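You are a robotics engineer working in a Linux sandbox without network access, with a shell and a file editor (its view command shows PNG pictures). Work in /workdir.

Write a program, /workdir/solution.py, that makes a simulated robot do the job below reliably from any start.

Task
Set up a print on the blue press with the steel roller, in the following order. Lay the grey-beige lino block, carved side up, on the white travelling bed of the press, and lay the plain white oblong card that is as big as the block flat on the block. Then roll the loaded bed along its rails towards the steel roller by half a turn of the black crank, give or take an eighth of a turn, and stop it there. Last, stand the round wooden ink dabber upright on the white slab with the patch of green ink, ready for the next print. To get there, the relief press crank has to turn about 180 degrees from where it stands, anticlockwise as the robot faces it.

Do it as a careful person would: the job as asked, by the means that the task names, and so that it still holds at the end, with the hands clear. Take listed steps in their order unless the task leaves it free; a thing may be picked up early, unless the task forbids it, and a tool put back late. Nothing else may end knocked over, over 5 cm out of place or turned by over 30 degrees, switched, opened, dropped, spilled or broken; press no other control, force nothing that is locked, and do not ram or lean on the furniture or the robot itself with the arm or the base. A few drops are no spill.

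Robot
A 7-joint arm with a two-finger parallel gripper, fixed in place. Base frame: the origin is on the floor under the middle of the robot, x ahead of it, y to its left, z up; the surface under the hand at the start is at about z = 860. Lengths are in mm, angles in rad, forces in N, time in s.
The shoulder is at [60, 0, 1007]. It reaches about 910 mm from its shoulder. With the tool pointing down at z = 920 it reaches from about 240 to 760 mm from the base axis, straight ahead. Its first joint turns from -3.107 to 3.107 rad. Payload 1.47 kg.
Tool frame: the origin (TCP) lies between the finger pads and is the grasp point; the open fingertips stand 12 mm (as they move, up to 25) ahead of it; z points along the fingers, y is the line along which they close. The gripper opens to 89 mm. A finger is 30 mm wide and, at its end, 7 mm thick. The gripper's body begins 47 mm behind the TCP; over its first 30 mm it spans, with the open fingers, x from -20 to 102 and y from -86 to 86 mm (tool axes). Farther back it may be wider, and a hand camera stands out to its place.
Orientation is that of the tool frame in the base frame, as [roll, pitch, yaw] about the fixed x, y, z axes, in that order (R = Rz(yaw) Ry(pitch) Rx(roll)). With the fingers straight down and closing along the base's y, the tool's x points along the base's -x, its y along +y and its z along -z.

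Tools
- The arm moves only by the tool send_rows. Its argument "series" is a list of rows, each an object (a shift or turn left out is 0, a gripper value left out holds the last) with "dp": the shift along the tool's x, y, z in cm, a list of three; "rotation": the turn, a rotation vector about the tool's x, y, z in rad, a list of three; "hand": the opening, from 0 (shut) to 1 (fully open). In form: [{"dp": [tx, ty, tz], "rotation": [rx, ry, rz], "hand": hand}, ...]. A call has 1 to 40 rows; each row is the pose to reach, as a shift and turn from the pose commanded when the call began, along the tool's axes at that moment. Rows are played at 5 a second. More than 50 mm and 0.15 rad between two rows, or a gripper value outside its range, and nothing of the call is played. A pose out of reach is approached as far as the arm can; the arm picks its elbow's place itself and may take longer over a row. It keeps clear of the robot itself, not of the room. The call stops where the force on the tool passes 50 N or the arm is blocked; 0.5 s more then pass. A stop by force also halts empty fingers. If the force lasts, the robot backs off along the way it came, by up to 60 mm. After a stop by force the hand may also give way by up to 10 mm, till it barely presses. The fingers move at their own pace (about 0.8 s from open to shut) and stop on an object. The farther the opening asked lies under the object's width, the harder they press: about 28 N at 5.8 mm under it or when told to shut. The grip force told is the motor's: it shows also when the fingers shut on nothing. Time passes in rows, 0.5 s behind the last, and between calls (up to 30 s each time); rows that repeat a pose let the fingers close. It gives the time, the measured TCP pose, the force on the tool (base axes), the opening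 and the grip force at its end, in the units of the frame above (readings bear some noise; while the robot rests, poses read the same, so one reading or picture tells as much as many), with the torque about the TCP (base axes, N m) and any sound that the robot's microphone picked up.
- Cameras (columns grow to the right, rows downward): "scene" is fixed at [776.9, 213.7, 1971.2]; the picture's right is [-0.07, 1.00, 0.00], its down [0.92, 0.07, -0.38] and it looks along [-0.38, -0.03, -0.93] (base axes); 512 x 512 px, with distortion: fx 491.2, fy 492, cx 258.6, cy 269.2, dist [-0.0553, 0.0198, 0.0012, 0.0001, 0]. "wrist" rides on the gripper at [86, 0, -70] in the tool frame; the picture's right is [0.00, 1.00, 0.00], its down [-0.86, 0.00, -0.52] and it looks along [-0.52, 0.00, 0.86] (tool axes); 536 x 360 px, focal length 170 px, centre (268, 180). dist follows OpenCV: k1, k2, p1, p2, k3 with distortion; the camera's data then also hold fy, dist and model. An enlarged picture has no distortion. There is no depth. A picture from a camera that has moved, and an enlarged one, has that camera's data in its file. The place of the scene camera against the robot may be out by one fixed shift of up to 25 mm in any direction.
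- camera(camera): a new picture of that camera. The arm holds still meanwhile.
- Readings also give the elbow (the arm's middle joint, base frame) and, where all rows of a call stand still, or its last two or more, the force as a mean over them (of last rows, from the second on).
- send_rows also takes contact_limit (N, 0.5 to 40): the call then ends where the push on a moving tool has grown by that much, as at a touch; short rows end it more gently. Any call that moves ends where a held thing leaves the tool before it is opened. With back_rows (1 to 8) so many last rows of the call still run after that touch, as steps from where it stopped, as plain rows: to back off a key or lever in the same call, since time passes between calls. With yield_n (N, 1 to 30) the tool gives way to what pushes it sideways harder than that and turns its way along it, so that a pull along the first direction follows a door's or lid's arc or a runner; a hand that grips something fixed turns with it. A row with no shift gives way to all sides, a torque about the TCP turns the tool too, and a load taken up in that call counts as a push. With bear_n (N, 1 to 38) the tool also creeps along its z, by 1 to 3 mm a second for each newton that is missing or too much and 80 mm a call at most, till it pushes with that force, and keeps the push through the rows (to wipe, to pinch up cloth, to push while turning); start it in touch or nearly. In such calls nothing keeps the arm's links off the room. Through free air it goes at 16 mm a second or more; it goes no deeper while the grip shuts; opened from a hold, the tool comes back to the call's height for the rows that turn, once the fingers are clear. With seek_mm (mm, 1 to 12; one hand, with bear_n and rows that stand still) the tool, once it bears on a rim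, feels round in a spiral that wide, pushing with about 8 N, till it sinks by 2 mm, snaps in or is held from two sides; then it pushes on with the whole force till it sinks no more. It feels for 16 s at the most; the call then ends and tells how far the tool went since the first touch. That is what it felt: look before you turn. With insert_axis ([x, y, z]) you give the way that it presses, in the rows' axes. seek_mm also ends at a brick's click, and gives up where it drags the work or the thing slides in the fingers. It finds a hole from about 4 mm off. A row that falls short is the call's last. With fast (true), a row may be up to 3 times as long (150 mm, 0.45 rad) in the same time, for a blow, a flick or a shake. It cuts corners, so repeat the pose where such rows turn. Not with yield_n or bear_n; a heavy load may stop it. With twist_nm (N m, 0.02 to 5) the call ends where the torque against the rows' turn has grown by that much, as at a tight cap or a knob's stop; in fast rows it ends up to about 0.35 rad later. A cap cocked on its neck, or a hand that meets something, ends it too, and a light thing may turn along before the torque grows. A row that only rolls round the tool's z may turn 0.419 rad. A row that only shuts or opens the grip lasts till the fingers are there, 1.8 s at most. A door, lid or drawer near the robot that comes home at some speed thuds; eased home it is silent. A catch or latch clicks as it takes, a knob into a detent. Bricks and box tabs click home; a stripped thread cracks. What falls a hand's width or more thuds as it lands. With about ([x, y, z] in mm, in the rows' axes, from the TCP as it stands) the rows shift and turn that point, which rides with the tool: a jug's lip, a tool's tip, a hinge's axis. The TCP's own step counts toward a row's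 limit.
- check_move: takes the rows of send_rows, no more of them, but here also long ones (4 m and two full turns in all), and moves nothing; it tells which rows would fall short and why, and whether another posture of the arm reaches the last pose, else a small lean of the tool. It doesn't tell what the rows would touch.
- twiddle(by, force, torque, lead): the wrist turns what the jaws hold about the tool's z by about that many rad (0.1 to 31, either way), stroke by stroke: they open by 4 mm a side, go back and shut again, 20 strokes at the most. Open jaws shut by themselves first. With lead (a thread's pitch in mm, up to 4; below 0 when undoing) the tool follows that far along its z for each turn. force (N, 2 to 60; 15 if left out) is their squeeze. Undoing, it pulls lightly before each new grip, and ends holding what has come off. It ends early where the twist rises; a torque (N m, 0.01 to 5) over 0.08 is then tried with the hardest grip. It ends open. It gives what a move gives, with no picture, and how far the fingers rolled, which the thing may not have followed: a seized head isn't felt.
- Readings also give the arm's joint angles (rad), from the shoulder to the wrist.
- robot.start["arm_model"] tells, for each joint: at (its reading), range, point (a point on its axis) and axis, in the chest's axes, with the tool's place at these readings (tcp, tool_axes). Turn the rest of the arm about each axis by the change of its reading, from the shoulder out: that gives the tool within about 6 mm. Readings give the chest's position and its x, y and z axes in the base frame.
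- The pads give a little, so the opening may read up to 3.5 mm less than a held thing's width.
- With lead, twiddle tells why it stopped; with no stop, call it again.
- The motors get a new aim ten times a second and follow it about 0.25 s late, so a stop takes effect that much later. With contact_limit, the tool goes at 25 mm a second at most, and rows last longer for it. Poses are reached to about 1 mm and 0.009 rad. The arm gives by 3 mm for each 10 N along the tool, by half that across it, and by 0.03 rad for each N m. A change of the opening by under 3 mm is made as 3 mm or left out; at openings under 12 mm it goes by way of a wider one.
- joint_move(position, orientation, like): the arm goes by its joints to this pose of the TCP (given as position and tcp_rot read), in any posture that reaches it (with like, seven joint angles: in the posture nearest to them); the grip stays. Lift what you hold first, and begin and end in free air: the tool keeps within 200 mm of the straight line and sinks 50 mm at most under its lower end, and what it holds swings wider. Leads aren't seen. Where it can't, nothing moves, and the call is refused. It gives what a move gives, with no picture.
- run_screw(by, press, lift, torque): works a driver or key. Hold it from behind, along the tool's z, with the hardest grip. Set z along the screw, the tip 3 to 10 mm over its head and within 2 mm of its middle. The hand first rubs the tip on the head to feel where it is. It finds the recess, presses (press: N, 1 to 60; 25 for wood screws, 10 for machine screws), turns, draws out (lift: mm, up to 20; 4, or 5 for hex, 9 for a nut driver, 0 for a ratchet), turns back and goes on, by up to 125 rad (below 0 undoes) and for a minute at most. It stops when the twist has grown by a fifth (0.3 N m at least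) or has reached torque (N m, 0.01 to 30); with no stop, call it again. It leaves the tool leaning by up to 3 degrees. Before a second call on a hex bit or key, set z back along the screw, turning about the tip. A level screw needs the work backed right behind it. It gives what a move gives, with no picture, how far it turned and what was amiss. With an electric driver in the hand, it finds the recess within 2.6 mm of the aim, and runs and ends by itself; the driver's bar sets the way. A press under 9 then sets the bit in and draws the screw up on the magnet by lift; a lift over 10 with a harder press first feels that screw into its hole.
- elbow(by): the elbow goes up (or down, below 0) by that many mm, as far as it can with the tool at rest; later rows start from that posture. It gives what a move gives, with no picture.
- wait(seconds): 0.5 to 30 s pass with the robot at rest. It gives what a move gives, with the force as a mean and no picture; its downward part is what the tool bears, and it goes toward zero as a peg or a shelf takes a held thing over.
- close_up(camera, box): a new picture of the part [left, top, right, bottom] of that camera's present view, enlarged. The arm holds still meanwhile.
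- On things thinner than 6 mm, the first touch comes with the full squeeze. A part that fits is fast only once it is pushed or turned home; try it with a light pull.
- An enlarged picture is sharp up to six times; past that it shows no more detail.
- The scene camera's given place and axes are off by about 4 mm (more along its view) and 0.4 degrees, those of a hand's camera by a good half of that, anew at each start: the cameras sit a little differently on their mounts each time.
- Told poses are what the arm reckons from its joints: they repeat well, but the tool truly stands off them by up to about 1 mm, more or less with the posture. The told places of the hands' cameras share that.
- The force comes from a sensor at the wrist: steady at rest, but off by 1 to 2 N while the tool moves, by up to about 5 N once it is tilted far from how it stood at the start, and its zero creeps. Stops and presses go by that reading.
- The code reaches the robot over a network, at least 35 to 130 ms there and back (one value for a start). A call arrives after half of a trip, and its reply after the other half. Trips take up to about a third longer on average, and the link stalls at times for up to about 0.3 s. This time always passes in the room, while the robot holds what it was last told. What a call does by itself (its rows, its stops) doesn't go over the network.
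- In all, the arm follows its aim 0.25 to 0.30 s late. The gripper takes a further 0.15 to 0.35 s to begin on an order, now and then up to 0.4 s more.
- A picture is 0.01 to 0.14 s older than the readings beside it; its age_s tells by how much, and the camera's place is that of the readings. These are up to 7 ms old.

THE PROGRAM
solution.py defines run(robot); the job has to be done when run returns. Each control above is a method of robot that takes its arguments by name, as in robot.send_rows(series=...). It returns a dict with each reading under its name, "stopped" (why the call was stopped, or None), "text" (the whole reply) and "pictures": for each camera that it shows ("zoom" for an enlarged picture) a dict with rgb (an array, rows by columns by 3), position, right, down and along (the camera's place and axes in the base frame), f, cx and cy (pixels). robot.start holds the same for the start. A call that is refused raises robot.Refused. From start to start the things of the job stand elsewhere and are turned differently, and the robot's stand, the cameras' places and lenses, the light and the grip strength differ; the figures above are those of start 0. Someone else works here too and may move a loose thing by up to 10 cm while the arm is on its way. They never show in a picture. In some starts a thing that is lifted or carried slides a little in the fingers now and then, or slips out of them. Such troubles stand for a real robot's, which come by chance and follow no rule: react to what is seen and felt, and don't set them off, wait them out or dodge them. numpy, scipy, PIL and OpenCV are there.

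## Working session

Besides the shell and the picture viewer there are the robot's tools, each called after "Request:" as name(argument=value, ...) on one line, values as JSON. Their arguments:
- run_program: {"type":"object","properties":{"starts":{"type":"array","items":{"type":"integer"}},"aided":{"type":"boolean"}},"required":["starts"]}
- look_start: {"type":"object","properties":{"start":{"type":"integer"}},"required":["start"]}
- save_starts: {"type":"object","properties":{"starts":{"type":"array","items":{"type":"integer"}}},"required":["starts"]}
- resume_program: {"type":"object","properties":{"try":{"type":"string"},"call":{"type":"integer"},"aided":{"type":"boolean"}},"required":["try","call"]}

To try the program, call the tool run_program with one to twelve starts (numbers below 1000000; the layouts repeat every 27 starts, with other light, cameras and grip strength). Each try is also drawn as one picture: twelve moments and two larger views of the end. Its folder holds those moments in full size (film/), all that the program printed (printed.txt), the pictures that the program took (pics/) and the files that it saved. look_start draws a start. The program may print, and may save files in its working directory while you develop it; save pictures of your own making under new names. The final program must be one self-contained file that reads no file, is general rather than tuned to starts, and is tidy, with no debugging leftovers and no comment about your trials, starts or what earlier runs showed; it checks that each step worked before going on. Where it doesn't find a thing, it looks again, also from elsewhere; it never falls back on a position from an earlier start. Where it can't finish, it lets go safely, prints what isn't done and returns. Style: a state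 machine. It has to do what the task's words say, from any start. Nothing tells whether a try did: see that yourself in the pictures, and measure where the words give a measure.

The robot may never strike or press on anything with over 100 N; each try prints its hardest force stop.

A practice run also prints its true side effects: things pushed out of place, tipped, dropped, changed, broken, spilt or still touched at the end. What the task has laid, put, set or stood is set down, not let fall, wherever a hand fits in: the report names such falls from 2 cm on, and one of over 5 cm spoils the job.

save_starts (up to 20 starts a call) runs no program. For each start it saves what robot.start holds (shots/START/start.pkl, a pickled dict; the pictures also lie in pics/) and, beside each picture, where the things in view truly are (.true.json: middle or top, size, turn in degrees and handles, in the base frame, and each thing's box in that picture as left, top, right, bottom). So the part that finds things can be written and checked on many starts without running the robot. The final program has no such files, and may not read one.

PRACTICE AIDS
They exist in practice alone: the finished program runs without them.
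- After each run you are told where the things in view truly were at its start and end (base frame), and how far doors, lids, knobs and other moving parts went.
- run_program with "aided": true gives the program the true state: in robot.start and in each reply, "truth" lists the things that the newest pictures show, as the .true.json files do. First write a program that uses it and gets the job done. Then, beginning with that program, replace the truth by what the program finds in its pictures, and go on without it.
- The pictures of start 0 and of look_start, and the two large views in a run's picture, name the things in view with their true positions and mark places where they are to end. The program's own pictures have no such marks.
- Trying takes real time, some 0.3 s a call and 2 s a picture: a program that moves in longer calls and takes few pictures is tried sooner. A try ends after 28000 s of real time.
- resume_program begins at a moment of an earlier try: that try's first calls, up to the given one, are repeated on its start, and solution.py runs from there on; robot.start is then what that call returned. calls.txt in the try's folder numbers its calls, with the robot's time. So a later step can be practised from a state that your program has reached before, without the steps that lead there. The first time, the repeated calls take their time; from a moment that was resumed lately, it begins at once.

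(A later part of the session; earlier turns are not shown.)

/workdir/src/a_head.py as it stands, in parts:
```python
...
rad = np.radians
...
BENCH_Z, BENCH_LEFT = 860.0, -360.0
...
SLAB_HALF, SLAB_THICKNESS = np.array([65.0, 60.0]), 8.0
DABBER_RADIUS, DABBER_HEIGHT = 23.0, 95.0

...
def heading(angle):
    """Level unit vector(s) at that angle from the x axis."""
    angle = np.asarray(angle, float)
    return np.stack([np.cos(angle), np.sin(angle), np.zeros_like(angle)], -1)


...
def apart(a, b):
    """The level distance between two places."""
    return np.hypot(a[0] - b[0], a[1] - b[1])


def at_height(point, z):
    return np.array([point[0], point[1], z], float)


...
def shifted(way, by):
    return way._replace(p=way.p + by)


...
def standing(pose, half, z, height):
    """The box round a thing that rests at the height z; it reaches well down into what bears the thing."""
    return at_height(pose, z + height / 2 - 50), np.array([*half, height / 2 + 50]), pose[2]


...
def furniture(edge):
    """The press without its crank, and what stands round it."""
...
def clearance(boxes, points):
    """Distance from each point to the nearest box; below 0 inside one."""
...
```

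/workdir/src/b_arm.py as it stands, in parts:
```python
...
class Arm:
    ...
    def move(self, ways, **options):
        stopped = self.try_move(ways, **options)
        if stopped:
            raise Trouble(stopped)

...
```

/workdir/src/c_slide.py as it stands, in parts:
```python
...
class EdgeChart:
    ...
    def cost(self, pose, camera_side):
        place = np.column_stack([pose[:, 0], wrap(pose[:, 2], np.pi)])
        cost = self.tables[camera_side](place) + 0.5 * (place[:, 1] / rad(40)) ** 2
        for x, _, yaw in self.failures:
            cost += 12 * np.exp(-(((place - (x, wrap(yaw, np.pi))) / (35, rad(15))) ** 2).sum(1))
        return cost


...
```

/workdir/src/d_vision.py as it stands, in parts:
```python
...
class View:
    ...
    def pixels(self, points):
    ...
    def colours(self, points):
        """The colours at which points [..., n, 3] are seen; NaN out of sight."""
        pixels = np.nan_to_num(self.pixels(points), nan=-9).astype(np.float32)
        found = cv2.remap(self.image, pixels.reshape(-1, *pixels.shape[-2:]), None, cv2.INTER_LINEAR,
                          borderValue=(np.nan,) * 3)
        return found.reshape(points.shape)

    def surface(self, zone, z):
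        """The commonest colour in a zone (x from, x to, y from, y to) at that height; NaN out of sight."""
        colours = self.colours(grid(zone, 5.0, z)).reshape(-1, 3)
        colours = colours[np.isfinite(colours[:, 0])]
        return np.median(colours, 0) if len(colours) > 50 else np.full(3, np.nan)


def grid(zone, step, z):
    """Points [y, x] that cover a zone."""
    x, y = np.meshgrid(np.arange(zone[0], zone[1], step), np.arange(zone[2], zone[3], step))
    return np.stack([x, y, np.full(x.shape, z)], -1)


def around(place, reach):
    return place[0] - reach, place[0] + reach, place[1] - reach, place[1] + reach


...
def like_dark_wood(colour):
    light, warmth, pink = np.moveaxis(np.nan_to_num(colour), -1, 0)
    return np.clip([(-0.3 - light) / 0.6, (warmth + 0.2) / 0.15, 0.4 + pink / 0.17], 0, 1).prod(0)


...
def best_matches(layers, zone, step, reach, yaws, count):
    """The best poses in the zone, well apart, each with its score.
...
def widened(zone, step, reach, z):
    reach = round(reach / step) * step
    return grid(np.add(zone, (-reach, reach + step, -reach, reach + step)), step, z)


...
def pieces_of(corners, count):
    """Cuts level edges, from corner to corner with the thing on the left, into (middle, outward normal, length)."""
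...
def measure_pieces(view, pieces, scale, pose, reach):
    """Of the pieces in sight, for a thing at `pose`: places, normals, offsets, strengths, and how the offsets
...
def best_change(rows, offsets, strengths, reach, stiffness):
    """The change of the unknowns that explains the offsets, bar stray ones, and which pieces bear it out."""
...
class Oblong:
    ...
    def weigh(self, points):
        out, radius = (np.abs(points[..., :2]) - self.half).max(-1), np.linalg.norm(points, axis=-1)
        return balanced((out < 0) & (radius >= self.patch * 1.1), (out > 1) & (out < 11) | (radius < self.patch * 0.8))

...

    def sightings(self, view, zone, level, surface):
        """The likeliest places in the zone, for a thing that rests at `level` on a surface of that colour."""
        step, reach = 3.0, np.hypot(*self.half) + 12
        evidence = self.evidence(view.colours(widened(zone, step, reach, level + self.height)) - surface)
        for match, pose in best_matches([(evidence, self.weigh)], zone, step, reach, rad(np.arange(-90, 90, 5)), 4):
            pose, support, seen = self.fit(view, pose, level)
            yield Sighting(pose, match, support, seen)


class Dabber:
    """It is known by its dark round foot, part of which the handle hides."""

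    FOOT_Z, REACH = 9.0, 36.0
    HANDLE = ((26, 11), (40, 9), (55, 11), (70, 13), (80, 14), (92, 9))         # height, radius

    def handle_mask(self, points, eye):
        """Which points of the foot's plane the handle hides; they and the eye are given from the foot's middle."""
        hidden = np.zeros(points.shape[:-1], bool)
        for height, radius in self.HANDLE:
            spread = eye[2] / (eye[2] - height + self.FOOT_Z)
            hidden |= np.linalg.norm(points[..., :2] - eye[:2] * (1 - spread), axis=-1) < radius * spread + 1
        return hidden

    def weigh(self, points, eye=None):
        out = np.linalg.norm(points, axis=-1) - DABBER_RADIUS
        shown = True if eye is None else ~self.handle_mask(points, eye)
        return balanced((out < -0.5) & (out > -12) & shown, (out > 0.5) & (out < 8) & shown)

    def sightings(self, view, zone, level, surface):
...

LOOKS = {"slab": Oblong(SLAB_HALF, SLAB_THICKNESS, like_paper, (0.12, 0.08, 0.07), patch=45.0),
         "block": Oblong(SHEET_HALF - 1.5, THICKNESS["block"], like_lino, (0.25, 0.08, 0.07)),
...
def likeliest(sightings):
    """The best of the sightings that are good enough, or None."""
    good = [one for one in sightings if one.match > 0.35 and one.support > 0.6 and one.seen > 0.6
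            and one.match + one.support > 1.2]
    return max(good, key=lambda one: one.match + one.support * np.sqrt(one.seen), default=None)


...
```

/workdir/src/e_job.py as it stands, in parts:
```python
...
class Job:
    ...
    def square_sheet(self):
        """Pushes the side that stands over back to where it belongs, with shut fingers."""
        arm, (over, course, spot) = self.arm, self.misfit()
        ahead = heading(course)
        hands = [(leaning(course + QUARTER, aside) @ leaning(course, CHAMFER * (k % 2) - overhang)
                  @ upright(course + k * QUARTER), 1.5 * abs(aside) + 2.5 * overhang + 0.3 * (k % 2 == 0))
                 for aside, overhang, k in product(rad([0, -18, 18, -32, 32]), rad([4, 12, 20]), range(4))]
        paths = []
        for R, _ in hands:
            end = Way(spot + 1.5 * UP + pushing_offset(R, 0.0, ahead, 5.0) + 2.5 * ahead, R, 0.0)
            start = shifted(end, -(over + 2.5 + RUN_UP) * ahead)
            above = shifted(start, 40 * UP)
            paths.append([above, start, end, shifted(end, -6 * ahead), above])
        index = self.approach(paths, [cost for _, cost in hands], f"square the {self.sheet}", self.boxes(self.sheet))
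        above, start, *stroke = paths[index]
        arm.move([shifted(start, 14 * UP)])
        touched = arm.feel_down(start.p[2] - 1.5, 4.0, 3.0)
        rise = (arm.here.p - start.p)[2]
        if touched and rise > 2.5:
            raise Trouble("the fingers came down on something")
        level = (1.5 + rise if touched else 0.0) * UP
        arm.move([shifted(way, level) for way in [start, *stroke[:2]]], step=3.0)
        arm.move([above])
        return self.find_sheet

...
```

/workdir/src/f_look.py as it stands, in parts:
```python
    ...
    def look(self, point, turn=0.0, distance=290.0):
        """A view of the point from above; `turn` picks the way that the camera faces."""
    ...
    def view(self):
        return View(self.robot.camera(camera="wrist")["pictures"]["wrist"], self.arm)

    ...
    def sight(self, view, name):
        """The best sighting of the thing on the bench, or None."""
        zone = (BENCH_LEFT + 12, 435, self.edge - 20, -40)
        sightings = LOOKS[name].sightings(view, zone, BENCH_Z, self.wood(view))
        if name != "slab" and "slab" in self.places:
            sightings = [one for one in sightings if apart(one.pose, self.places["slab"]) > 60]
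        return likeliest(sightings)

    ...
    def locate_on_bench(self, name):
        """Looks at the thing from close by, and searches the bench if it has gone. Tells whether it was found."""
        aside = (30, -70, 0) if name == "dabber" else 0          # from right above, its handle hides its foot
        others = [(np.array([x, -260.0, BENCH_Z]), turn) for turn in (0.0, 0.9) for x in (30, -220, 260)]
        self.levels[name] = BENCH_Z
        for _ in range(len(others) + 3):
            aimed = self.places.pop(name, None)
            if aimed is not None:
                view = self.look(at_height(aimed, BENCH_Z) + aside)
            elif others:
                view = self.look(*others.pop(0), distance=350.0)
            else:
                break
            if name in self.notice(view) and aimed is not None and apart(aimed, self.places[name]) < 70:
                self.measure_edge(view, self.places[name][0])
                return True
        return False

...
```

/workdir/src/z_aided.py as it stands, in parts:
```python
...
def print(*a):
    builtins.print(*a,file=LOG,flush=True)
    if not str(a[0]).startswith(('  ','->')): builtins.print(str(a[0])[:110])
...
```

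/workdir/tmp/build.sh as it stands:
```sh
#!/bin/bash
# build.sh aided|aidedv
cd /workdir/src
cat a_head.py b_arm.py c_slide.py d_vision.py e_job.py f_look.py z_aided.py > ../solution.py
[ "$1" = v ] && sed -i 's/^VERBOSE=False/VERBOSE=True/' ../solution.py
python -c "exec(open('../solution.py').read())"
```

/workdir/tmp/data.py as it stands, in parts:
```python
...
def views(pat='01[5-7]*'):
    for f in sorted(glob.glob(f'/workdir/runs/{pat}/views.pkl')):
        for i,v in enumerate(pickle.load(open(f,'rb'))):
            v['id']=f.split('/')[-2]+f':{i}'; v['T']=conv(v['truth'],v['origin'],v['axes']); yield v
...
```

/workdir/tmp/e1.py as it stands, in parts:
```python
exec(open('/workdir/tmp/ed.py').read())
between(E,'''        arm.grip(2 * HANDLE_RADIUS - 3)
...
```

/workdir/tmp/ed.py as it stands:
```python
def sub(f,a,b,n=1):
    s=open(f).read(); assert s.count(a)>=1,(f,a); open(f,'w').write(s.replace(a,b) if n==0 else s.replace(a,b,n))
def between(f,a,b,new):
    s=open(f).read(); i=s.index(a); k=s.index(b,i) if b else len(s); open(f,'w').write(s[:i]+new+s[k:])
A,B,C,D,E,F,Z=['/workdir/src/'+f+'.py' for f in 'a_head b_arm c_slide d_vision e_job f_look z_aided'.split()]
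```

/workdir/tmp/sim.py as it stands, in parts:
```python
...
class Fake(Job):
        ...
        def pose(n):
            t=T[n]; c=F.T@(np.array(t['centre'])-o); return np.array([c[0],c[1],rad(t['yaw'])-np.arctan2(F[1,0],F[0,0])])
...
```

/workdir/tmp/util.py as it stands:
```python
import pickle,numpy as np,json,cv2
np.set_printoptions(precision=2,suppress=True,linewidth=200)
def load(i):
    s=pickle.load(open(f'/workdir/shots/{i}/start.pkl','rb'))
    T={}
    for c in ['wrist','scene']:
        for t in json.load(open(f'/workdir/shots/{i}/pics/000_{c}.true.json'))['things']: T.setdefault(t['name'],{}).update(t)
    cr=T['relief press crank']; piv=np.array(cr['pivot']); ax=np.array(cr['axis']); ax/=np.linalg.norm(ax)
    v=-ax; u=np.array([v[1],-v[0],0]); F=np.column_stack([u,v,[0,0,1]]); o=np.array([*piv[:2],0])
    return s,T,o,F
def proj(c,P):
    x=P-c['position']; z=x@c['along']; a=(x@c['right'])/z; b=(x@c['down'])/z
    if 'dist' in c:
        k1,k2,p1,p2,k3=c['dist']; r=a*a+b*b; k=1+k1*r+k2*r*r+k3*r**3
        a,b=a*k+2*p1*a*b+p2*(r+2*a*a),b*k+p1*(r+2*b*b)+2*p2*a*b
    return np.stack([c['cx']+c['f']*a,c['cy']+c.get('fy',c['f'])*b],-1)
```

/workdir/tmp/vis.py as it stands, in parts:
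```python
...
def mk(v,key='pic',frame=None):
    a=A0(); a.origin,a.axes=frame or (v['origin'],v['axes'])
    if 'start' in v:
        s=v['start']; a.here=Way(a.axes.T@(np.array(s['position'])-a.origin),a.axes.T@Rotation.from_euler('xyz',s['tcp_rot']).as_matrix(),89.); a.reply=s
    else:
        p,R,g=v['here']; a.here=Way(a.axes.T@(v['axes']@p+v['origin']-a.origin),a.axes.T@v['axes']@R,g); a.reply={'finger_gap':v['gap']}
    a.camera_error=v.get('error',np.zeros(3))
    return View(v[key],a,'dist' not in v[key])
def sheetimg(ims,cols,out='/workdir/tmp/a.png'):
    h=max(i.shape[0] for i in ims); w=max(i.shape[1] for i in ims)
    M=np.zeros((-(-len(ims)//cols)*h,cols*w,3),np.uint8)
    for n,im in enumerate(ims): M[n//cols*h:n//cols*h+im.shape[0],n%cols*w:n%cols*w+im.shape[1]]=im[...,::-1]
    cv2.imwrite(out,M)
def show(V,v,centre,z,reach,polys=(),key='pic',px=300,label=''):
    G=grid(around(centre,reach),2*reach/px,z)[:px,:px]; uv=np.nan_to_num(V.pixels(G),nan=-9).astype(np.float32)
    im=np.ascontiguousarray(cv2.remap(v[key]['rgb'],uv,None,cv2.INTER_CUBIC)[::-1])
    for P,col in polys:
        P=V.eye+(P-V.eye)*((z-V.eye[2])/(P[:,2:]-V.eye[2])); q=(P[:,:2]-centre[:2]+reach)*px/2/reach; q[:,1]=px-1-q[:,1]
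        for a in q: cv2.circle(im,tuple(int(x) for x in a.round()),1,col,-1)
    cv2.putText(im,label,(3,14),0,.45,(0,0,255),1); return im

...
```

```bash
cd /workdir; for s in 1127 1117 1133; do echo == $s; sed -n '/step 1/,/turn_crank/p' runs/023_start$s/log.txt | grep -vE "find_|check_|feel" | sed 's/ q \[.*//; s/z860 err.*edge/edge/' | cut -c1-120; done; cat tmp/vm.py; cat tmp/vis.py; cat tmp/data.py
```

```text
== 1127
-> slide_sheet (step 1, t=111)
   approach 6/60
  bench True card [-128.8 -361.9    0.8] edge -379.7
-> lay_sheet (step 1, t=136)
   approach None/16
-> slide_sheet (step 1, t=139)
   approach 6/60
  bench True card [-128.4 -363.1    1.2] edge -379.5
-> lay_sheet (step 1, t=160)
   approach None/16
-> slide_sheet (step 1, t=163)
   approach 6/60
  bench True card [-128.4 -363.     1.3] edge -376.1
-> lay_sheet (step 1, t=184)
   approach None/16
-> slide_sheet (step 1, t=187)
   approach 12/60
  bench True card [  30.9 -363.9    1.2] edge -378.8
-> lay_sheet (step 1, t=213)
   approach 12/16
   grip 0 0.8 18.7
  bed True card [-166.5   24.    -2.6] z952 err [-0.5 -0.2  0.4] z952 t0 | block [-167.     3.6   -0.6] z946 err [-0.3 -
-> square_sheet (step 1, t=254)
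   approach 10/60
  bed True card [-166.3   13.3   -1. ] z952 err [-0.4  0.3 -0. ] z952 t0 | block [-167.     0.6   -1. ] z946 err [-0.3 -
-> square_sheet (step 1, t=278)
   approach 10/60
  bed True card [-166.8   -0.4   -1. ] z952 err [-0.1  0.1 -0.1] z952 t0 | block [-167.    -0.9   -1. ] z946 err [-0.3 -
  crank -1 bed -162.5 frame err [0.9 0.4] 0.1 true crank 0.0
-> turn_crank (step 2, t=305)
== 1117
-> slide_sheet (step 1, t=110)
   approach 6/60
  bench True card [-128.9 -365.9    0.7] edge -380.4
-> lay_sheet (step 1, t=136)
   approach None/16
-> slide_sheet (step 1, t=139)
   approach 6/60
  bench True card [  89.5 -360.8    0.6] edge -380.1
-> lay_sheet (step 1, t=166)
   approach 9/16
   grip 0 0.9 17.1
  bed True card [-167.7   -0.5   -2.4] z952 err [ 0.4 -1.  -0.5] z952 t0 | block [-167.4   -1.1   -2.4] z946 err [ 0.6 -
  crank -1 bed -162.9 frame err [0.2 0.8] 0.1 true crank 0.0
-> turn_crank (step 2, t=213)
== 1133
-> slide_sheet (step 1, t=188)
   approach 6/60
  bench True card [ -78.3 -368.9   -4.8] edge -380.6
-> lay_sheet (step 1, t=214)
   approach None/16
-> slide_sheet (step 1, t=217)
   approach 18/60
  bench True card [-132.6 -365.1   -4.4] edge -380.6
-> lay_sheet (step 1, t=240)
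   approach 0/16
   grip 0 0.8 18.1
  bed True card [-166.8   -1.3    1.7] z952 err [ 1.4 -1.6 -0.3] z952 t0 | block [-166.5   -1.7    0.7] z946 err [ 2.7 -
  crank -0 bed -162.7 frame err [-1.2  1.5] 0.1 true crank 0.0
-> turn_crank (step 2, t=284)
import sys,pickle,cv2,numpy as np
# vm.py out cols scale run:idx,idx ...
out,cols,sc=sys.argv[1],int(sys.argv[2]),float(sys.argv[3]); ims=[]
for a in sys.argv[4:]:
    r,_,ix=a.partition(':'); V=pickle.load(open(f'/workdir/runs/{r}/views.pkl','rb'))
    for i in (map(int,ix.split(',')) if ix else range(len(V))):
        im=cv2.resize(np.ascontiguousarray(V[i]['pic']['rgb'][...,::-1]),None,fx=sc,fy=sc,interpolation=cv2.INTER_AREA if sc<1 else cv2.INTER_CUBIC)
        cv2.putText(im,f'{r[-3:]}:{i}',(3,14),0,0.5,(0,0,255),1); ims.append(im)
h=max(i.shape[0] for i in ims); w=max(i.shape[1] for i in ims)
M=np.zeros((-(-len(ims)//cols)*h,cols*w,3),np.uint8)
for n,im in enumerate(ims): M[n//cols*h:n//cols*h+im.shape[0],n%cols*w:n%cols*w+im.shape[1]]=im
cv2.imwrite(out,M)
import sys; sys.path.insert(0,'/workdir/tmp')
from data import *
exec(''.join(open(f'/workdir/src/{f}.py').read() for f in ['a_head','b_arm','c_slide','d_vision']))
class A0: pass
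def mk(v,key='pic',frame=None):
    a=A0(); a.origin,a.axes=frame or (v['origin'],v['axes'])
    if 'start' in v:
        s=v['start']; a.here=Way(a.axes.T@(np.array(s['position'])-a.origin),a.axes.T@Rotation.from_euler('xyz',s['tcp_rot']).as_matrix(),89.); a.reply=s
    else:
        p,R,g=v['here']; a.here=Way(a.axes.T@(v['axes']@p+v['origin']-a.origin),a.axes.T@v['axes']@R,g); a.reply={'finger_gap':v['gap']}
    a.camera_error=v.get('error',np.zeros(3))
    return View(v[key],a,'dist' not in v[key])
def sheetimg(ims,cols,out='/workdir/tmp/a.png'):
    h=max(i.shape[0] for i in ims); w=max(i.shape[1] for i in ims)
    M=np.zeros((-(-len(ims)//cols)*h,cols*w,3),np.uint8)
    for n,im in enumerate(ims): M[n//cols*h:n//cols*h+im.shape[0],n%cols*w:n%cols*w+im.shape[1]]=im[...,::-1]
    cv2.imwrite(out,M)
def show(V,v,centre,z,reach,polys=(),key='pic',px=300,label=''):
    G=grid(around(centre,reach),2*reach/px,z)[:px,:px]; uv=np.nan_to_num(V.pixels(G),nan=-9).astype(np.float32)
    im=np.ascontiguousarray(cv2.remap(v[key]['rgb'],uv,None,cv2.INTER_CUBIC)[::-1])
    for P,col in polys:
        P=V.eye+(P-V.eye)*((z-V.eye[2])/(P[:,2:]-V.eye[2])); q=(P[:,:2]-centre[:2]+reach)*px/2/reach; q[:,1]=px-1-q[:,1]
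        for a in q: cv2.circle(im,tuple(int(x) for x in a.round()),1,col,-1)
    cv2.putText(im,label,(3,14),0,.45,(0,0,255),1); return im

def trueframe(run):
    V=pickle.load(open(f'/workdir/runs/{run}/views.pkl','rb'))
    for v in V:
        t=v['truth'].get('relief press crank')
        if t:
            y=-np.array(t['axis']); y[2]=0; y/=np.linalg.norm(y); F=np.column_stack([np.cross(y,UP),y,UP])
            return t,np.array([*t['pivot'][:2],0.]),F
def rect(V,v,zone,z,step=0.5,key='pic'):
    G=grid(zone,step,z); uv=np.nan_to_num(V.pixels(G),nan=-9).astype(np.float32)
    return np.ascontiguousarray(cv2.remap(v[key]['rgb'],uv,None,cv2.INTER_CUBIC)[::-1])
import sys,glob,pickle; sys.path.insert(0,'/workdir/tmp')
from util import *
N={'block':'lino block','card':'printing card','slab':'ink slab','dabber':'ink dabber','bed':'relief press bed top'}
def conv(T,o,F):
    out={}
    for k,n in N.items():
        if n in T:
            t=T[n]; c=F.T@(np.array(t.get('centre',t.get('top')))-o); out[k]=(np.array([c[0],c[1],np.radians(t['yaw'])-np.arctan2(F[1,0],F[0,0])]),t['foot_top_z'] if 'foot_top_z' in t else (946,946))
    return out
def views(pat='01[5-7]*'):
    for f in sorted(glob.glob(f'/workdir/runs/{pat}/views.pkl')):
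        for i,v in enumerate(pickle.load(open(f,'rb'))):
            v['id']=f.split('/')[-2]+f':{i}'; v['T']=conv(v['truth'],v['origin'],v['axes']); yield v
def shots(L=range(27)):
    for i in L:
        s,T,o,F=load(i)
        for c in ('scene','wrist'): yield dict(id=f'{i}{c}',pic=s['pictures'][c],origin=o,axes=F,T=conv(T,o,F),start=s)
```

```bash
cd /workdir; cat > tmp/t1.py <<'EOF'
from vis import *
ims=[]
for v in views('023_start1128'):
    if v['step']==3 and 'dabber' in v['T'] and v['T']['dabber'][1][0]<865 and v['calls'][1]=='look':
        V=mk(v); t=v['T']['dabber'][0]
        wood=V.surface((BENCH_LEFT + 10, 430, -350, -125), BENCH_Z)
        S=list(LOOKS['dabber'].sightings(V,(BENCH_LEFT + 12, 435, -400, -40),BENCH_Z,wood))
        print(v['id'],v['calls'][:4],t.round(),V.eye.round(),[(s.pose[:2].round(),round(float(s.match),2),round(s.support,2),round(s.seen,2)) for s in S if apart(s.pose,t)<60])
        if apart(V.eye,t)<300: ims.append(show(V,v,t,869,80,[(at_height(s.pose,869)+23*heading(np.arange(0,6.3,.2)),(0,255,0)) for s in S],label=v['id'][-2:]))
sheetimg(ims,4)
EOF
cd tmp; python t1.py
```

```text
023_start1128:23 ['view', 'look', 'locate_on_bench', 'locate_dabber'] [-333. -105.   -1.] [ 303. -305. 1138.] []
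023_start1128:24 ['view', 'look', 'locate_on_bench', 'locate_dabber'] [-333. -105.   -1.] [-302. -174. 1151.] [(array([-308.,  -93.]), 0.49, np.float64(0.77), np.float64(1.0)), (array([-333., -103.]), 0.49, np.float64(0.85), np.float64(1.0)), (array([-332., -108.]), 0.41, np.float64(0.46), np.float64(1.0))]
023_start1128:25 ['view', 'look', 'locate_on_bench', 'locate_dabber'] [-333. -105.   -1.] [ 299. -306. 1139.] []
023_start1128:26 ['view', 'look', 'locate_dabber', 'find_dabber'] [-333. -105.   -1.] [ 249. -281. 1157.] []
023_start1128:27 ['view', 'look', 'locate_on_bench', 'locate_dabber'] [-333. -105.   -1.] [-278. -162. 1150.] [(array([-334., -103.]), 0.63, np.float64(0.93), np.float64(1.0)), (array([-328., -105.]), 0.43, np.float64(0.31), np.float64(1.0)), (array([-328., -104.]), 0.46, np.float64(0.38), np.float64(1.0))]
```

View /workdir/tmp/a.png

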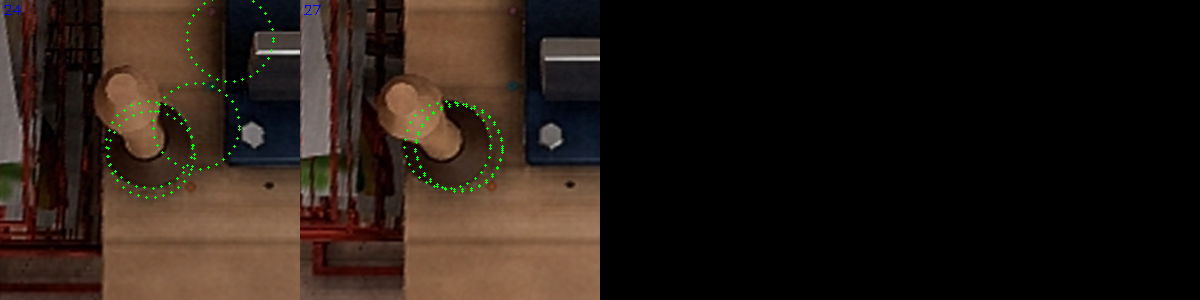

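```bash
cd /workdir; cat > tmp/t1.py <<'EOF'
from vis import *
rows=[]
D=LOOKS['dabber']
for v in views('02[0-3]*'):
    if 'dabber' in v['T'] and v['calls'][0]=='view' and len(v['calls'])>2 and v['calls'][2] in('locate_on_bench','locate_dabber','survey_bench') :
        V=mk(v); t=v['T']['dabber'][0]; level=860. if v['T']['dabber'][1][0]<865 else 868.
        if apart(V.eye,t)>350: continue
        wood=V.surface((BENCH_LEFT + 10, 430, -350, -125), BENCH_Z)
        zone=(BENCH_LEFT + 12, 435, -400, -40) if level==860 else around(v['places'].get('slab',t),65)
        for s in D.sightings(V,zone,level,wood):
            m=at_height(s.pose,level+9)
            P=grid((-21,22,-21,22),2.,0).reshape(-1,3); r=np.linalg.norm(P,axis=1); P=P[(r>12)&(r<20.5)]; P=P[~D.handle_mask(P,V.eye-m)]
            c=V.colours((P+m)[None])[0]-wood; c=c[np.isfinite(c[:,0])]
            if len(c)<10: continue
            rows.append((apart(s.pose,t),s.match,s.support,s.seen,*np.percentile(c[:,0],[50,80,90]),np.percentile(c[:,1],20),apart(V.eye,t),level,v['id']))
pickle.dump(rows,open('rows.pkl','wb'))
R=np.array([r[:-1] for r in rows]); ok=(R[:,1]>.35)&(R[:,2]>.6)&(R[:,3]>.6)&(R[:,1]+R[:,2]>1.2)
np.set_printoptions(precision=2,suppress=True,linewidth=200)
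T=R[R[:,0]<5]; T=R[(R[:,0]<4)&ok]
print(len(T)); print(np.percentile(T,[0,2,10,50,90,98,100],axis=0))
near=(R[:,1]+R[:,2]>1.0)&(R[:,0]>5)
for r,o in zip(np.array(rows,object)[near],ok[near]): print(np.array(r[:-1],float),r[-1][-7:],o)
EOF
cd tmp; python t1.py 2>&1 | tail -60
```

```text
[585.8    0.26   0.89   0.64  -1.44  -0.92  -0.77   0.28 197.23 860.  ] t1122:7 False
[  7.73   0.71   0.83   0.8   -1.11  -0.92  -0.82   0.17 229.3  860.  ] 1122:11 True
[  6.72   0.51   0.6    1.    -1.21  -0.86  -0.7    0.12 183.03 860.  ] 1122:19 False
[  6.05   0.49   0.58   1.    -0.89  -0.34  -0.03  -0.04  63.51 868.  ] 1122:44 False
[ 27.59   0.44   0.69   1.    -1.79  -0.88  -0.8   -0.56   3.83 868.  ] 1122:47 False
[  5.04   0.51   0.62   1.    -1.08  -0.62  -0.53  -0.06  75.64 868.  ] 1122:48 False
[  8.19   0.37   0.77   1.    -1.23  -0.66  -0.24  -0.42  75.64 868.  ] 1122:48 False
[684.69   0.39   0.77   1.    -1.39  -1.05  -0.96   0.21 301.12 860.  ] t1123:6 False
[  6.84   0.52   0.57   1.    -1.46  -1.04  -0.96   0.08 301.12 860.  ] t1123:6 False
[  7.71   0.65   0.57   1.    -1.2   -0.95  -0.83   0.1  330.74 860.  ] t1123:7 False
[  5.82   0.48   0.7    0.67  -1.05  -0.88  -0.8    0.03 192.61 860.  ] 1123:13 False
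[  5.82   0.47   0.7    0.67  -1.05  -0.88  -0.8    0.03 192.61 860.  ] 1123:13 False
[  6.23   0.64   0.54   1.    -1.44  -0.85  -0.74   0.11  78.21 868.  ] 1123:28 False
[  5.06   0.64   0.87   1.    -1.08  -0.78  -0.63   0.08 334.43 860.  ] t1124:6 True
[269.48   0.5    0.86   1.    -1.73  -1.51  -1.5   -0.33 334.43 860.  ] t1124:6 True
[  9.8    0.55   0.92   0.8   -1.1   -0.8   -0.71   0.15 209.24 860.  ] 1124:15 True
[  6.13   0.53   0.82   0.73  -1.04  -0.68  -0.62   0.03 209.24 860.  ] 1124:15 True
[  5.76   0.51   0.62   1.    -0.99  -0.61  -0.54   0.01  76.45 868.  ] 1124:38 False
[  5.76   0.56   0.62   1.    -0.99  -0.61  -0.54   0.01  76.45 868.  ] 1124:38 False
[  5.72   0.7    0.93   1.    -1.23  -0.85  -0.7    0.06 275.31 860.  ] t1125:6 True
[227.46   0.33   0.86   1.    -1.59  -1.46  -1.44  -0.34 275.31 860.  ] t1125:6 False
[  5.97   0.66   0.75   0.8   -1.14  -0.96  -0.75   0.19 275.44 860.  ] t1125:7 True
[  6.2    0.59   0.64   0.73  -1.08  -0.75  -0.58   0.14 275.44 860.  ] t1125:7 True
[  5.14   0.59   0.82   0.73  -1.25  -1.05  -0.96   0.24 275.44 860.  ] t1125:7 True
[  5.46   0.57   0.5    1.    -1.08  -0.78  -0.68   0.15 136.59 860.  ] 1125:15 False
[ 27.48   0.49   0.77   1.    -1.22  -0.89  -0.81   0.    75.11 860.  ] 1128:24 True
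[711.45   0.42   0.77   1.    -1.29  -1.05  -0.86   0.22 300.28 860.  ] t1129:6 False
[  7.76   0.64   0.6    1.    -1.2   -0.92  -0.81   0.19 300.28 860.  ] t1129:6 False
[  8.63   0.6    0.64   1.    -1.14  -0.85  -0.79   0.19 156.79 860.  ] 1129:13 True
[  7.82   0.57   0.71   1.    -1.13  -0.82  -0.7    0.15 156.79 860.  ] 1129:13 True
[  7.09   0.59   0.91   0.79  -1.14  -0.85  -0.73   0.09 213.42 860.  ] 1129:15 True
[ 11.03   0.51   0.82   0.79  -1.09  -0.87  -0.8    0.22 213.42 860.  ] 1129:15 True
[  6.     0.8    0.79   1.    -0.76  -0.58  -0.52  -0.03 166.75 868.  ] 1129:27 True
[329.76   0.33   0.93   1.    -1.61  -1.52  -1.51  -0.37 299.83 860.  ] t1130:6 False
[  8.14   0.65   0.6    1.    -1.04  -0.77  -0.65   0.   317.86 860.  ] t1130:9 False
[  8.14   0.59   0.57   1.    -1.03  -0.69  -0.6   -0.02 333.49 860.  ] 1130:15 False
[  5.54   0.52   0.64   1.    -1.1   -0.63  -0.57  -0.09 333.49 860.  ] 1130:15 False
[  5.47   0.53   0.67   1.    -1.55  -0.87  -0.74  -0.   259.25 860.  ] 1130:16 True
[  8.27   0.64   0.67   1.    -1.19  -0.86  -0.76  -0.   259.25 860.  ] 1130:16 True
[  8.95   0.43   0.67   1.    -0.97  -0.77  -0.71  -0.05 259.25 860.  ] 1130:16 False
[  5.33   0.62   0.46   1.    -1.02  -0.75  -0.67   0.06  74.04 860.  ] 1130:31 False
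[  6.52   0.41   0.85   1.    -1.09  -0.63  -0.47  -0.19  62.24 868.  ] 1130:35 True
[  5.91   0.45   0.62   1.    -1.02  -0.64  -0.53  -0.06  74.96 868.  ] 1130:39 False
[  6.25   0.8    0.93   1.    -1.08  -0.9   -0.83   0.02 337.72 860.  ] t1131:6 True
[745.09   0.48   0.69   1.    -1.3   -1.12  -1.     0.19 337.72 860.  ] t1131:6 False
[  7.23   0.74   0.73   1.    -1.11  -0.99  -0.89   0.13 311.03 860.  ] t1131:7 True
[  5.61   0.78   0.8    1.    -1.18  -0.98  -0.91   0.05 194.21 860.  ] 1131:13 True
[ 10.28   0.61   0.67   1.    -1.19  -0.98  -0.93   0.07 194.21 860.  ] 1131:13 True
[  6.68   0.47   0.53   1.    -1.18  -0.92  -0.64   0.11 194.21 860.  ] 1131:13 False
[ 11.88   0.32   0.71   0.47  -1.1   -0.76  -0.66   0.2  249.98 860.  ] 1131:15 False
[  7.04   0.48   0.6    1.    -0.98  -0.68  -0.6    0.01 297.62 860.  ] t1132:6 False
[  5.79   0.59   0.87   1.    -1.71  -0.92  -0.74   0.17 300.9  860.  ] t1132:7 True
[  5.54   0.59   0.79   1.    -1.18  -0.82  -0.73   0.1  148.23 860.  ] 1132:15 True
[254.67   0.5    0.58   0.8   -1.7   -1.65  -1.63  -0.12 341.8  860.  ] t1133:9 False
[267.39   0.51   0.5    0.67  -1.79  -1.74  -1.72  -0.06 344.39 860.  ] 1133:11 False
[273.46   0.51   0.6    0.67  -1.8   -1.75  -1.73  -0.05 344.39 860.  ] 1133:11 False
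[  7.08   0.7    0.6    1.    -1.19  -0.84  -0.75   0.11 217.91 860.  ] 1133:19 False
[  5.05   0.55   0.6    1.    -1.13  -0.81  -0.7    0.12 217.91 860.  ] 1133:19 False
[  5.41   0.77   0.77   1.    -0.98  -0.82  -0.62   0.15  75.82 860.  ] 1133:30 True
[  6.29   0.46   0.77   1.    -1.2   -0.91  -0.62  -0.2   76.84 868.  ] 1133:34 True
```

```bash
cd /workdir; cat > tmp/t2.py <<'EOF'
from vis import *
ims=[]
for v in views('023_start11[23][0-9]'):
    if v['step']==3 and v['calls'][1]=='has_moved' and 'dabber' in v['places'] and 'dabber' in v['T']:
        V=mk(v); t=v['T']['dabber'][0]; z0=v['T']['dabber'][1][0]
        im=cv2.resize(v['pic']['rgb'],None,fx=4,fy=4,interpolation=cv2.INTER_CUBIC)
        for z,col in ((z0,(0,255,0)),(z0+18,(255,0,0))):
            for q in V.pixels(at_height(t,z)+23*heading(np.arange(0,6.3,.4))): cv2.circle(im,tuple(((q+.5)*4).astype(int).tolist()),1,col,-1)
        c=(V.pixels(at_height(t,z0+40)[None])[0]*4).astype(int); im=np.pad(im,((200,200),(200,200),(0,0)))
        ims.append(im[c[1]+30:c[1]+370,c[0]+80:c[0]+320])
sheetimg(ims[:10],5)
EOF
cd tmp; python t2.py 2>&1 | tail
```

```text
(no output)
```

View /workdir/tmp/a.png

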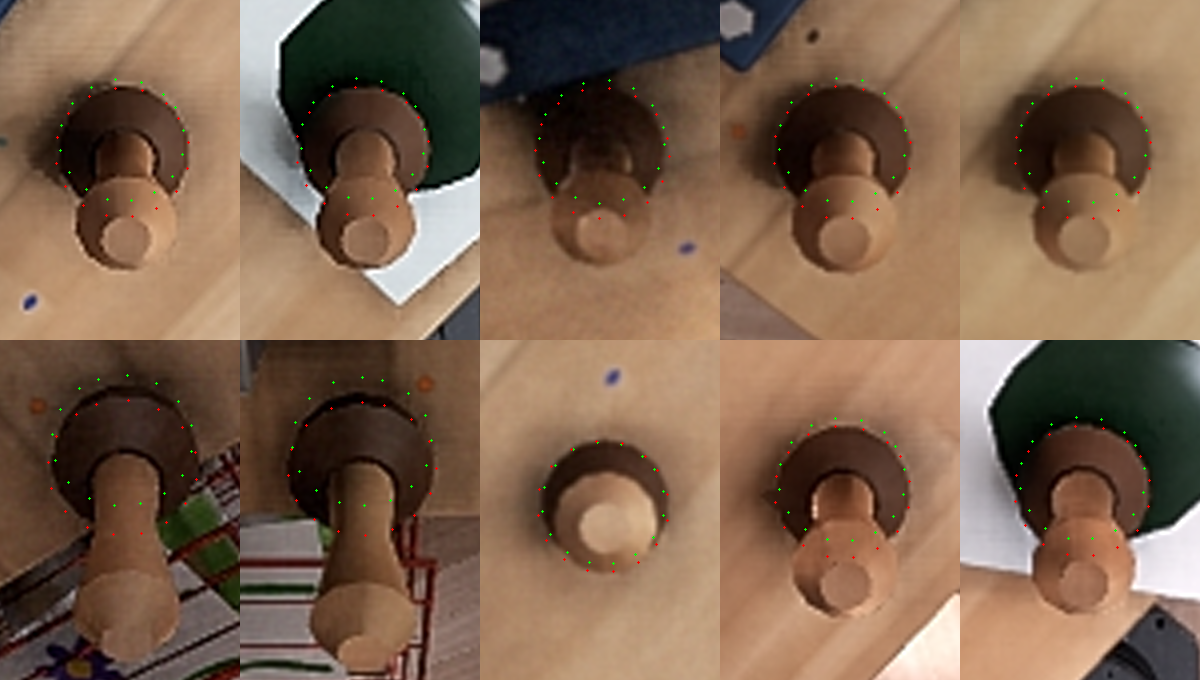

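```bash
cd /workdir; cp -r src tmp/src_v3; cat > tmp/e2.py <<'EOF'
exec(open('/workdir/tmp/ed.py').read())
sub(D,'FOOT_Z, REACH = 9.0, 36.0','FOOT_Z, REACH = 13.0, 36.0')
sub(A,'DABBER_RADIUS, DABBER_HEIGHT = 23.0, 95.0','DABBER_RADIUS, DABBER_HEIGHT = 22.0, 95.0')
between(D,'''    def sightings(self, view, zone, level, surface):
        def best(zone''','''LOOKS = {"slab"''','''    def fit(self, view, pose, level, reaches=(4.0, 3.0)):
        """Moves the foot's rim from `pose` on to the picture's edges: the new pose, its support, and how much is seen."""
        rim = pieces_of(DABBER_RADIUS * heading(np.arange(21) * np.pi / 10) + (level + self.FOOT_Z) * UP, 1)
        eye = view.eye - at_height(pose, level + self.FOOT_Z)
        pieces = [piece for piece in rim if not self.handle_mask(np.outer((0.8, 1.2), piece[0]), eye).any()]
        if len(pieces) < 6:
            return pose, 0.0, 0.0
        for reach in reaches:
            _, _, offsets, strengths, rows = measure_pieces(view, pieces, (0.3, 0.2, 0.15), pose, reach)
            change, shown = best_change(rows, offsets, strengths, reach, (0.03, 0.03, 1, 10))
            pose = pose + (*change[:2], 0)
        return pose, shown.sum() / max(len(shown), 1), len(shown) / len(pieces)

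    def sightings(self, view, zone, level, surface):
        def best(zone, step, weigh, count):
            evidence = like_dark_wood(view.colours(widened(zone, step, self.REACH, level + self.FOOT_Z)) - surface)
            return best_matches([(evidence, weigh)], zone, step, self.REACH, [0.0], count)

        for _, rough in best(zone, 3.0, self.weigh, 4):
            eye = view.eye - at_height(rough, level + self.FOOT_Z)
            match, pose = best(around(rough, 16), 1.0, lambda points: self.weigh(points, eye), 1)[0]
            pose, support, seen = self.fit(view, pose, level)
            yield Sighting(pose, 2.5 * match, support, seen)


''')
EOF
python tmp/e2.py; cat > tmp/t1.py <<'EOF'
from vis import *
rows=[]; D=LOOKS['dabber']; res=[]
np.set_printoptions(precision=2,suppress=True,linewidth=200)
for v in views('02[0-3]*'):
    if v['calls'][0]=='view' and len(v['calls'])>2 and (v['calls'][2] in('locate_on_bench','locate_dabber','survey_bench') or v['calls'][1]=='has_moved' and v['step']==3 and 'dabber' in v['places']):
        V=mk(v); t=v['T']['dabber'][0] if 'dabber' in v['T'] else np.full(3,9999.); level=868. if 'dabber' in v['T'] and v['T']['dabber'][1][0]>865 else 860.
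        wood=V.surface((BENCH_LEFT + 10, 430, -350, -125), BENCH_Z)
        zone=(BENCH_LEFT + 12, 435, -400, -40) if level==860 else around(v['places'].get('slab',t),65)
        S=list(D.sightings(V,zone,level,wood))
        if level==860 and 'slab' in v['places']: S=[s for s in S if apart(s.pose,v['places']['slab'])>60]
        b=likeliest(S)
        if b and apart(b.pose,V.eye)>1.3*(V.eye[2]-860): b=None
        aimed=apart(V.eye,t)<110 and (level==860 or v['calls'][2]=='locate_dabber') or v['calls'][1]=='has_moved'
        if b and apart(b.pose,t)<6: res.append([*(b.pose-t)[:2],b.match,b.support,b.seen,aimed])
        elif b: print('FALSE',v['id'][-8:],b.pose[:2],t[:2],np.array(b[1:]),V.eye)
        elif aimed: print('miss',v['id'][-8:],v['calls'][1:3],level,(V.eye-t)[:2],[np.array([apart(s.pose,t),*s[1:]]) for s in S][:2])
R=np.array(res)
for a in (1,0): print((R[:,5]==a).sum()); print(np.percentile(R[R[:,5]==a][:,:5],[0,5,50,95,100],axis=0))
EOF
cd tmp; python t1.py 2>&1 | tail -60
```

```text
FALSE t1107:13 [-145.76 -157.6 ] [-147.01 -149.07] [0.7  0.75 0.75] [-132.84 -290.81 1148.63]
FALSE t1107:15 [-140.39 -152.51] [-147.01 -149.07] [0.69 0.91 0.73] [  88.91 -288.68 1150.93]
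FALSE rt1110:6 [-28.16 -85.19] [-142.2 -191.7] [0.51 0.69 1.  ] [  29.04 -250.94 1262.35]
FALSE t1110:29 [-163.92 -174.65] [-142.2 -191.7] [0.6  0.82 1.  ] [-133.75 -180.95 1115.76]
FALSE rt1112:9 [-294.42 -149.87] [-309.43 -146.55] [0.39 1.   0.69] [  61.81 -264.6  1150.14]
FALSE rt1126:7 [-292.73 -178.06] [-303.23 -177.78] [0.54 0.87 1.  ] [  25.25 -248.55 1154.93]
miss t1126:30 ['look', 'locate_dabber'] 868.0 [-49.01 -60.31] [array([3.55, 0.6 , 0.43, 1.  ]), array([6.59, 0.42, 0.29, 1.  ])]
FALSE rt1109:7 [-249.08 -263.18] [-258.09 -262.57] [0.56 0.8  1.  ] [  63.79 -290.02 1149.21]
miss t1111:26 ['look', 'locate_dabber'] 868.0 [-52.77 -71.55] [array([2.42, 0.83, 0.43, 1.  ]), array([5.09, 0.37, 0.57, 1.  ])]
FALSE rt1115:9 [-257.09 -333.62] [-266.25 -334.62] [0.63 0.8  1.  ] [  90.19 -363.19 1149.22]
FALSE t1120:23 [-299.67 -287.7 ] [-307.13 -284.72] [0.57 0.87 1.  ] [  50.02 -360.66 1150.07]
miss t1117:28 ['look', 'locate_dabber'] 868.0 [-48.57 -60.66] [array([0.98, 0.95, 0.5 , 1.  ]), array([18.67,  0.33,  0.57,  1.  ])]
FALSE t1122:11 [-149.5  -179.39] [-154.66 -173.83] [0.64 0.82 0.79] [  28.14 -312.25 1153.29]
FALSE t1122:39 [-141.72 -175.52] [-154.66 -173.83] [0.76 0.82 0.69] [ 208.41 -296.39 1153.59]
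miss t1122:41 ['has_moved', 'move_dabber'] 860.0 [46.12 38.78] [array([1.48, 0.86, 0.54, 1.  ]), array([10.78,  0.44,  0.62,  1.  ])]
miss t1122:45 ['has_moved', 'move_dabber'] 868.0 [48.42 39.87] [array([0.75, 0.85, 0.5 , 1.  ]), array([15.64,  0.41,  0.36,  1.  ])]
miss t1124:35 ['has_moved', 'move_dabber'] 860.0 [44.24 36.78] [array([1.24, 0.82, 0.54, 1.  ]), array([17.09,  0.51,  0.43,  1.  ])]
miss t1127:33 ['has_moved', 'move_dabber'] 860.0 [ 86.78 -61.34] [array([3.93, 0.7 , 0.56, 1.  ]), array([30.51,  0.42,  0.44,  1.  ])]
miss t1128:28 ['has_moved', 'move_dabber'] 860.0 [107.89   2.17] [array([1.84, 0.47, 0.62, 1.  ]), array([1.83, 0.51, 0.62, 1.  ])]
FALSE rt1129:6 [-260.51 -215.48] [-266.71 -215.12] [0.74 0.73 1.  ] [  31.55 -249.91 1263.32]
FALSE rt1130:9 [-254.3  -316.97] [-260.88 -316.47] [0.5  0.87 1.  ] [  53.48 -363.59 1148.58]
FALSE t1130:15 [-254.56 -315.81] [-260.88 -316.47] [0.63 0.8  1.  ] [  71.24 -286.22 1148.88]
FALSE rt1132:7 [-258.71 -234.52] [-267.47 -236.89] [0.61 0.8  1.  ] [  31.8  -205.69 1150.7 ]
FALSE t1132:11 [-255.88 -239.04] [-267.47 -236.89] [0.77 0.92 0.75] [  87.01 -363.55 1151.41]
FALSE t1133:11 [-303.7  -176.65] [-313.93 -174.95] [0.63 0.8  1.  ] [  27.9  -216.88 1150.63]
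79
[[-1.57 -2.78  0.5   0.62  1.  ]
 [-1.22 -2.21  0.59  0.62  1.  ]
 [ 0.57 -0.67  0.9   0.86  1.  ]
 [ 1.89  1.64  1.    1.    1.  ]
 [ 2.78  4.91  1.07  1.    1.  ]]
72
[[-4.56 -3.7   0.46  0.62  0.64]
 [-4.   -2.86  0.54  0.63  0.73]
 [ 0.35 -0.68  0.72  0.73  1.  ]
 [ 4.86  1.41  0.88  0.93  1.  ]
 [ 5.9   1.75  1.06  1.    1.  ]]
```

```bash
cd /workdir; cp src/d_vision.py tmp/d_fit.py; cp tmp/src_v3/d_vision.py src/; sed -i 's/FOOT_Z, REACH = 9.0, 36.0/FOOT_Z, REACH = 12.0, 36.0/' src/d_vision.py; cd tmp; sed -i 's/apart(b.pose,t)<6: res/apart(b.pose,t)<(5 if aimed else 16): res/' t1.py; python t1.py 2>&1 | tail -60
```

```text
miss t1110:29 ['has_moved', 'move_dabber'] 860.0 [ 8.44 10.74] [array([30.2,  0.6,  0.5,  1. ]), array([206.98,   0.44,   0.4 ,   1.  ])]
FALSE rt1108:7 [-316. -215.] [-332.12 -213.21] [0.5  0.73 1.  ] [  12.63 -261.52 1147.62]
FALSE rt1124:6 [-30. -86.] [-289.94 -155.08] [0.5  0.86 1.  ] [  30.93 -249.35 1257.41]
FALSE rt1133:9 [-80. -74.] [-313.93 -174.95] [0.51 0.75 0.8 ] [  25.79 -212.59 1150.03]
87
[[-1.57 -2.05  0.47  0.69  1.  ]
 [-1.11 -1.39  0.59  0.8   1.  ]
 [ 0.25  0.13  0.88  1.    1.  ]
 [ 2.17  2.35  0.99  1.    1.  ]
 [ 2.96  3.43  1.08  1.    1.  ]]
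141
[[-5.18 -9.1   0.39  0.64  0.67]
 [-2.87 -4.93  0.51  0.71  0.79]
 [ 0.78 -0.05  0.7   0.87  1.  ]
 [ 8.23  2.57  0.86  1.    1.  ]
 [14.72  4.6   1.06  1.    1.  ]]
```

```bash
cd /workdir; cat > tmp/e3.py <<'EOF'
exec(open('/workdir/tmp/ed.py').read())
sub(E,'rad([4, 12, 20]), range(4))]','rad([4, 12, 20, 28, 36]), range(4))]')
sub(E,'''        arm.move([shifted(way, level) for way in [start, *stroke[:2]]], step=3.0)
        arm.move([above])''','''        arm.move([shifted(way, level) for way in (start, end)], step=0.9)      # a brisk push tips the card up
        arm.move([shifted(off, level), above], step=10.0)''')
sub(E,'above, start, *stroke = paths[index]','above, start, end, off, _ = paths[index]')
sub(C,'cost += 12 * np.exp','cost += 25 * np.exp')
sub(F,'''        if name != "slab" and "slab" in self.places:
            sightings = [one for one in sightings if apart(one.pose, self.places["slab"]) > 60]
        return likeliest(sightings)''','''        taken = furniture(self.edge)
        if name != "slab" and "slab" in self.places:
            taken.append(standing(self.places["slab"], SLAB_HALF, BENCH_Z, SLAB_THICKNESS))
        return likeliest(one for one in sightings if clearance(taken, at_height(one.pose, BENCH_Z)) > 0)''')
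between(F,'''        aside = (30, -70, 0) if name''','''            elif others:''','''        # From right above, the dabber's handle hides its foot; and being small, it must show twice at one place.
        aside, agreement = ((30, -70, 0), 12.0) if name == "dabber" else (0, 70.0)
        others = [(np.array([x, -260.0, BENCH_Z]), turn) for turn in (0.0, 0.9) for x in (30, -220, 260)]
        self.levels[name] = BENCH_Z
        for turn in (0.0, 0.5, -0.5) * 4:
            aimed = self.places.pop(name, None)
            if aimed is not None:
                view = self.look(at_height(aimed, BENCH_Z) + aside, turn)
''')
sub(F,'apart(aimed, self.places[name]) < 70:','apart(aimed, self.places[name]) < agreement:')
EOF
python tmp/e3.py; bash tmp/build.sh; grep -c MOVED runs/023*/log.txt | tr '\n' ' '; grep -h "MOVED\|False" runs/023*/log.txt | cut -c1-150
```

```text
runs/023_start1117/log.txt:0 runs/023_start1122/log.txt:1 runs/023_start1123/log.txt:0 runs/023_start1124/log.txt:0 runs/023_start1125/log.txt:0 runs/023_start1127/log.txt:0 runs/023_start1128/log.txt:0 runs/023_start1129/log.txt:0 runs/023_start1130/log.txt:0 runs/023_start1131/log.txt:0 runs/023_start1132/log.txt:0 runs/023_start1133/log.txt:1   MOVED block [  34.1 -234.7   -4.5] z860 err [ 0.6 -0.4  0.3] z860 t0
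  MOVED block [  26.  -214.9   12. ] z860 err [ 0.8 -1.5 -0.1] z860 t0
```

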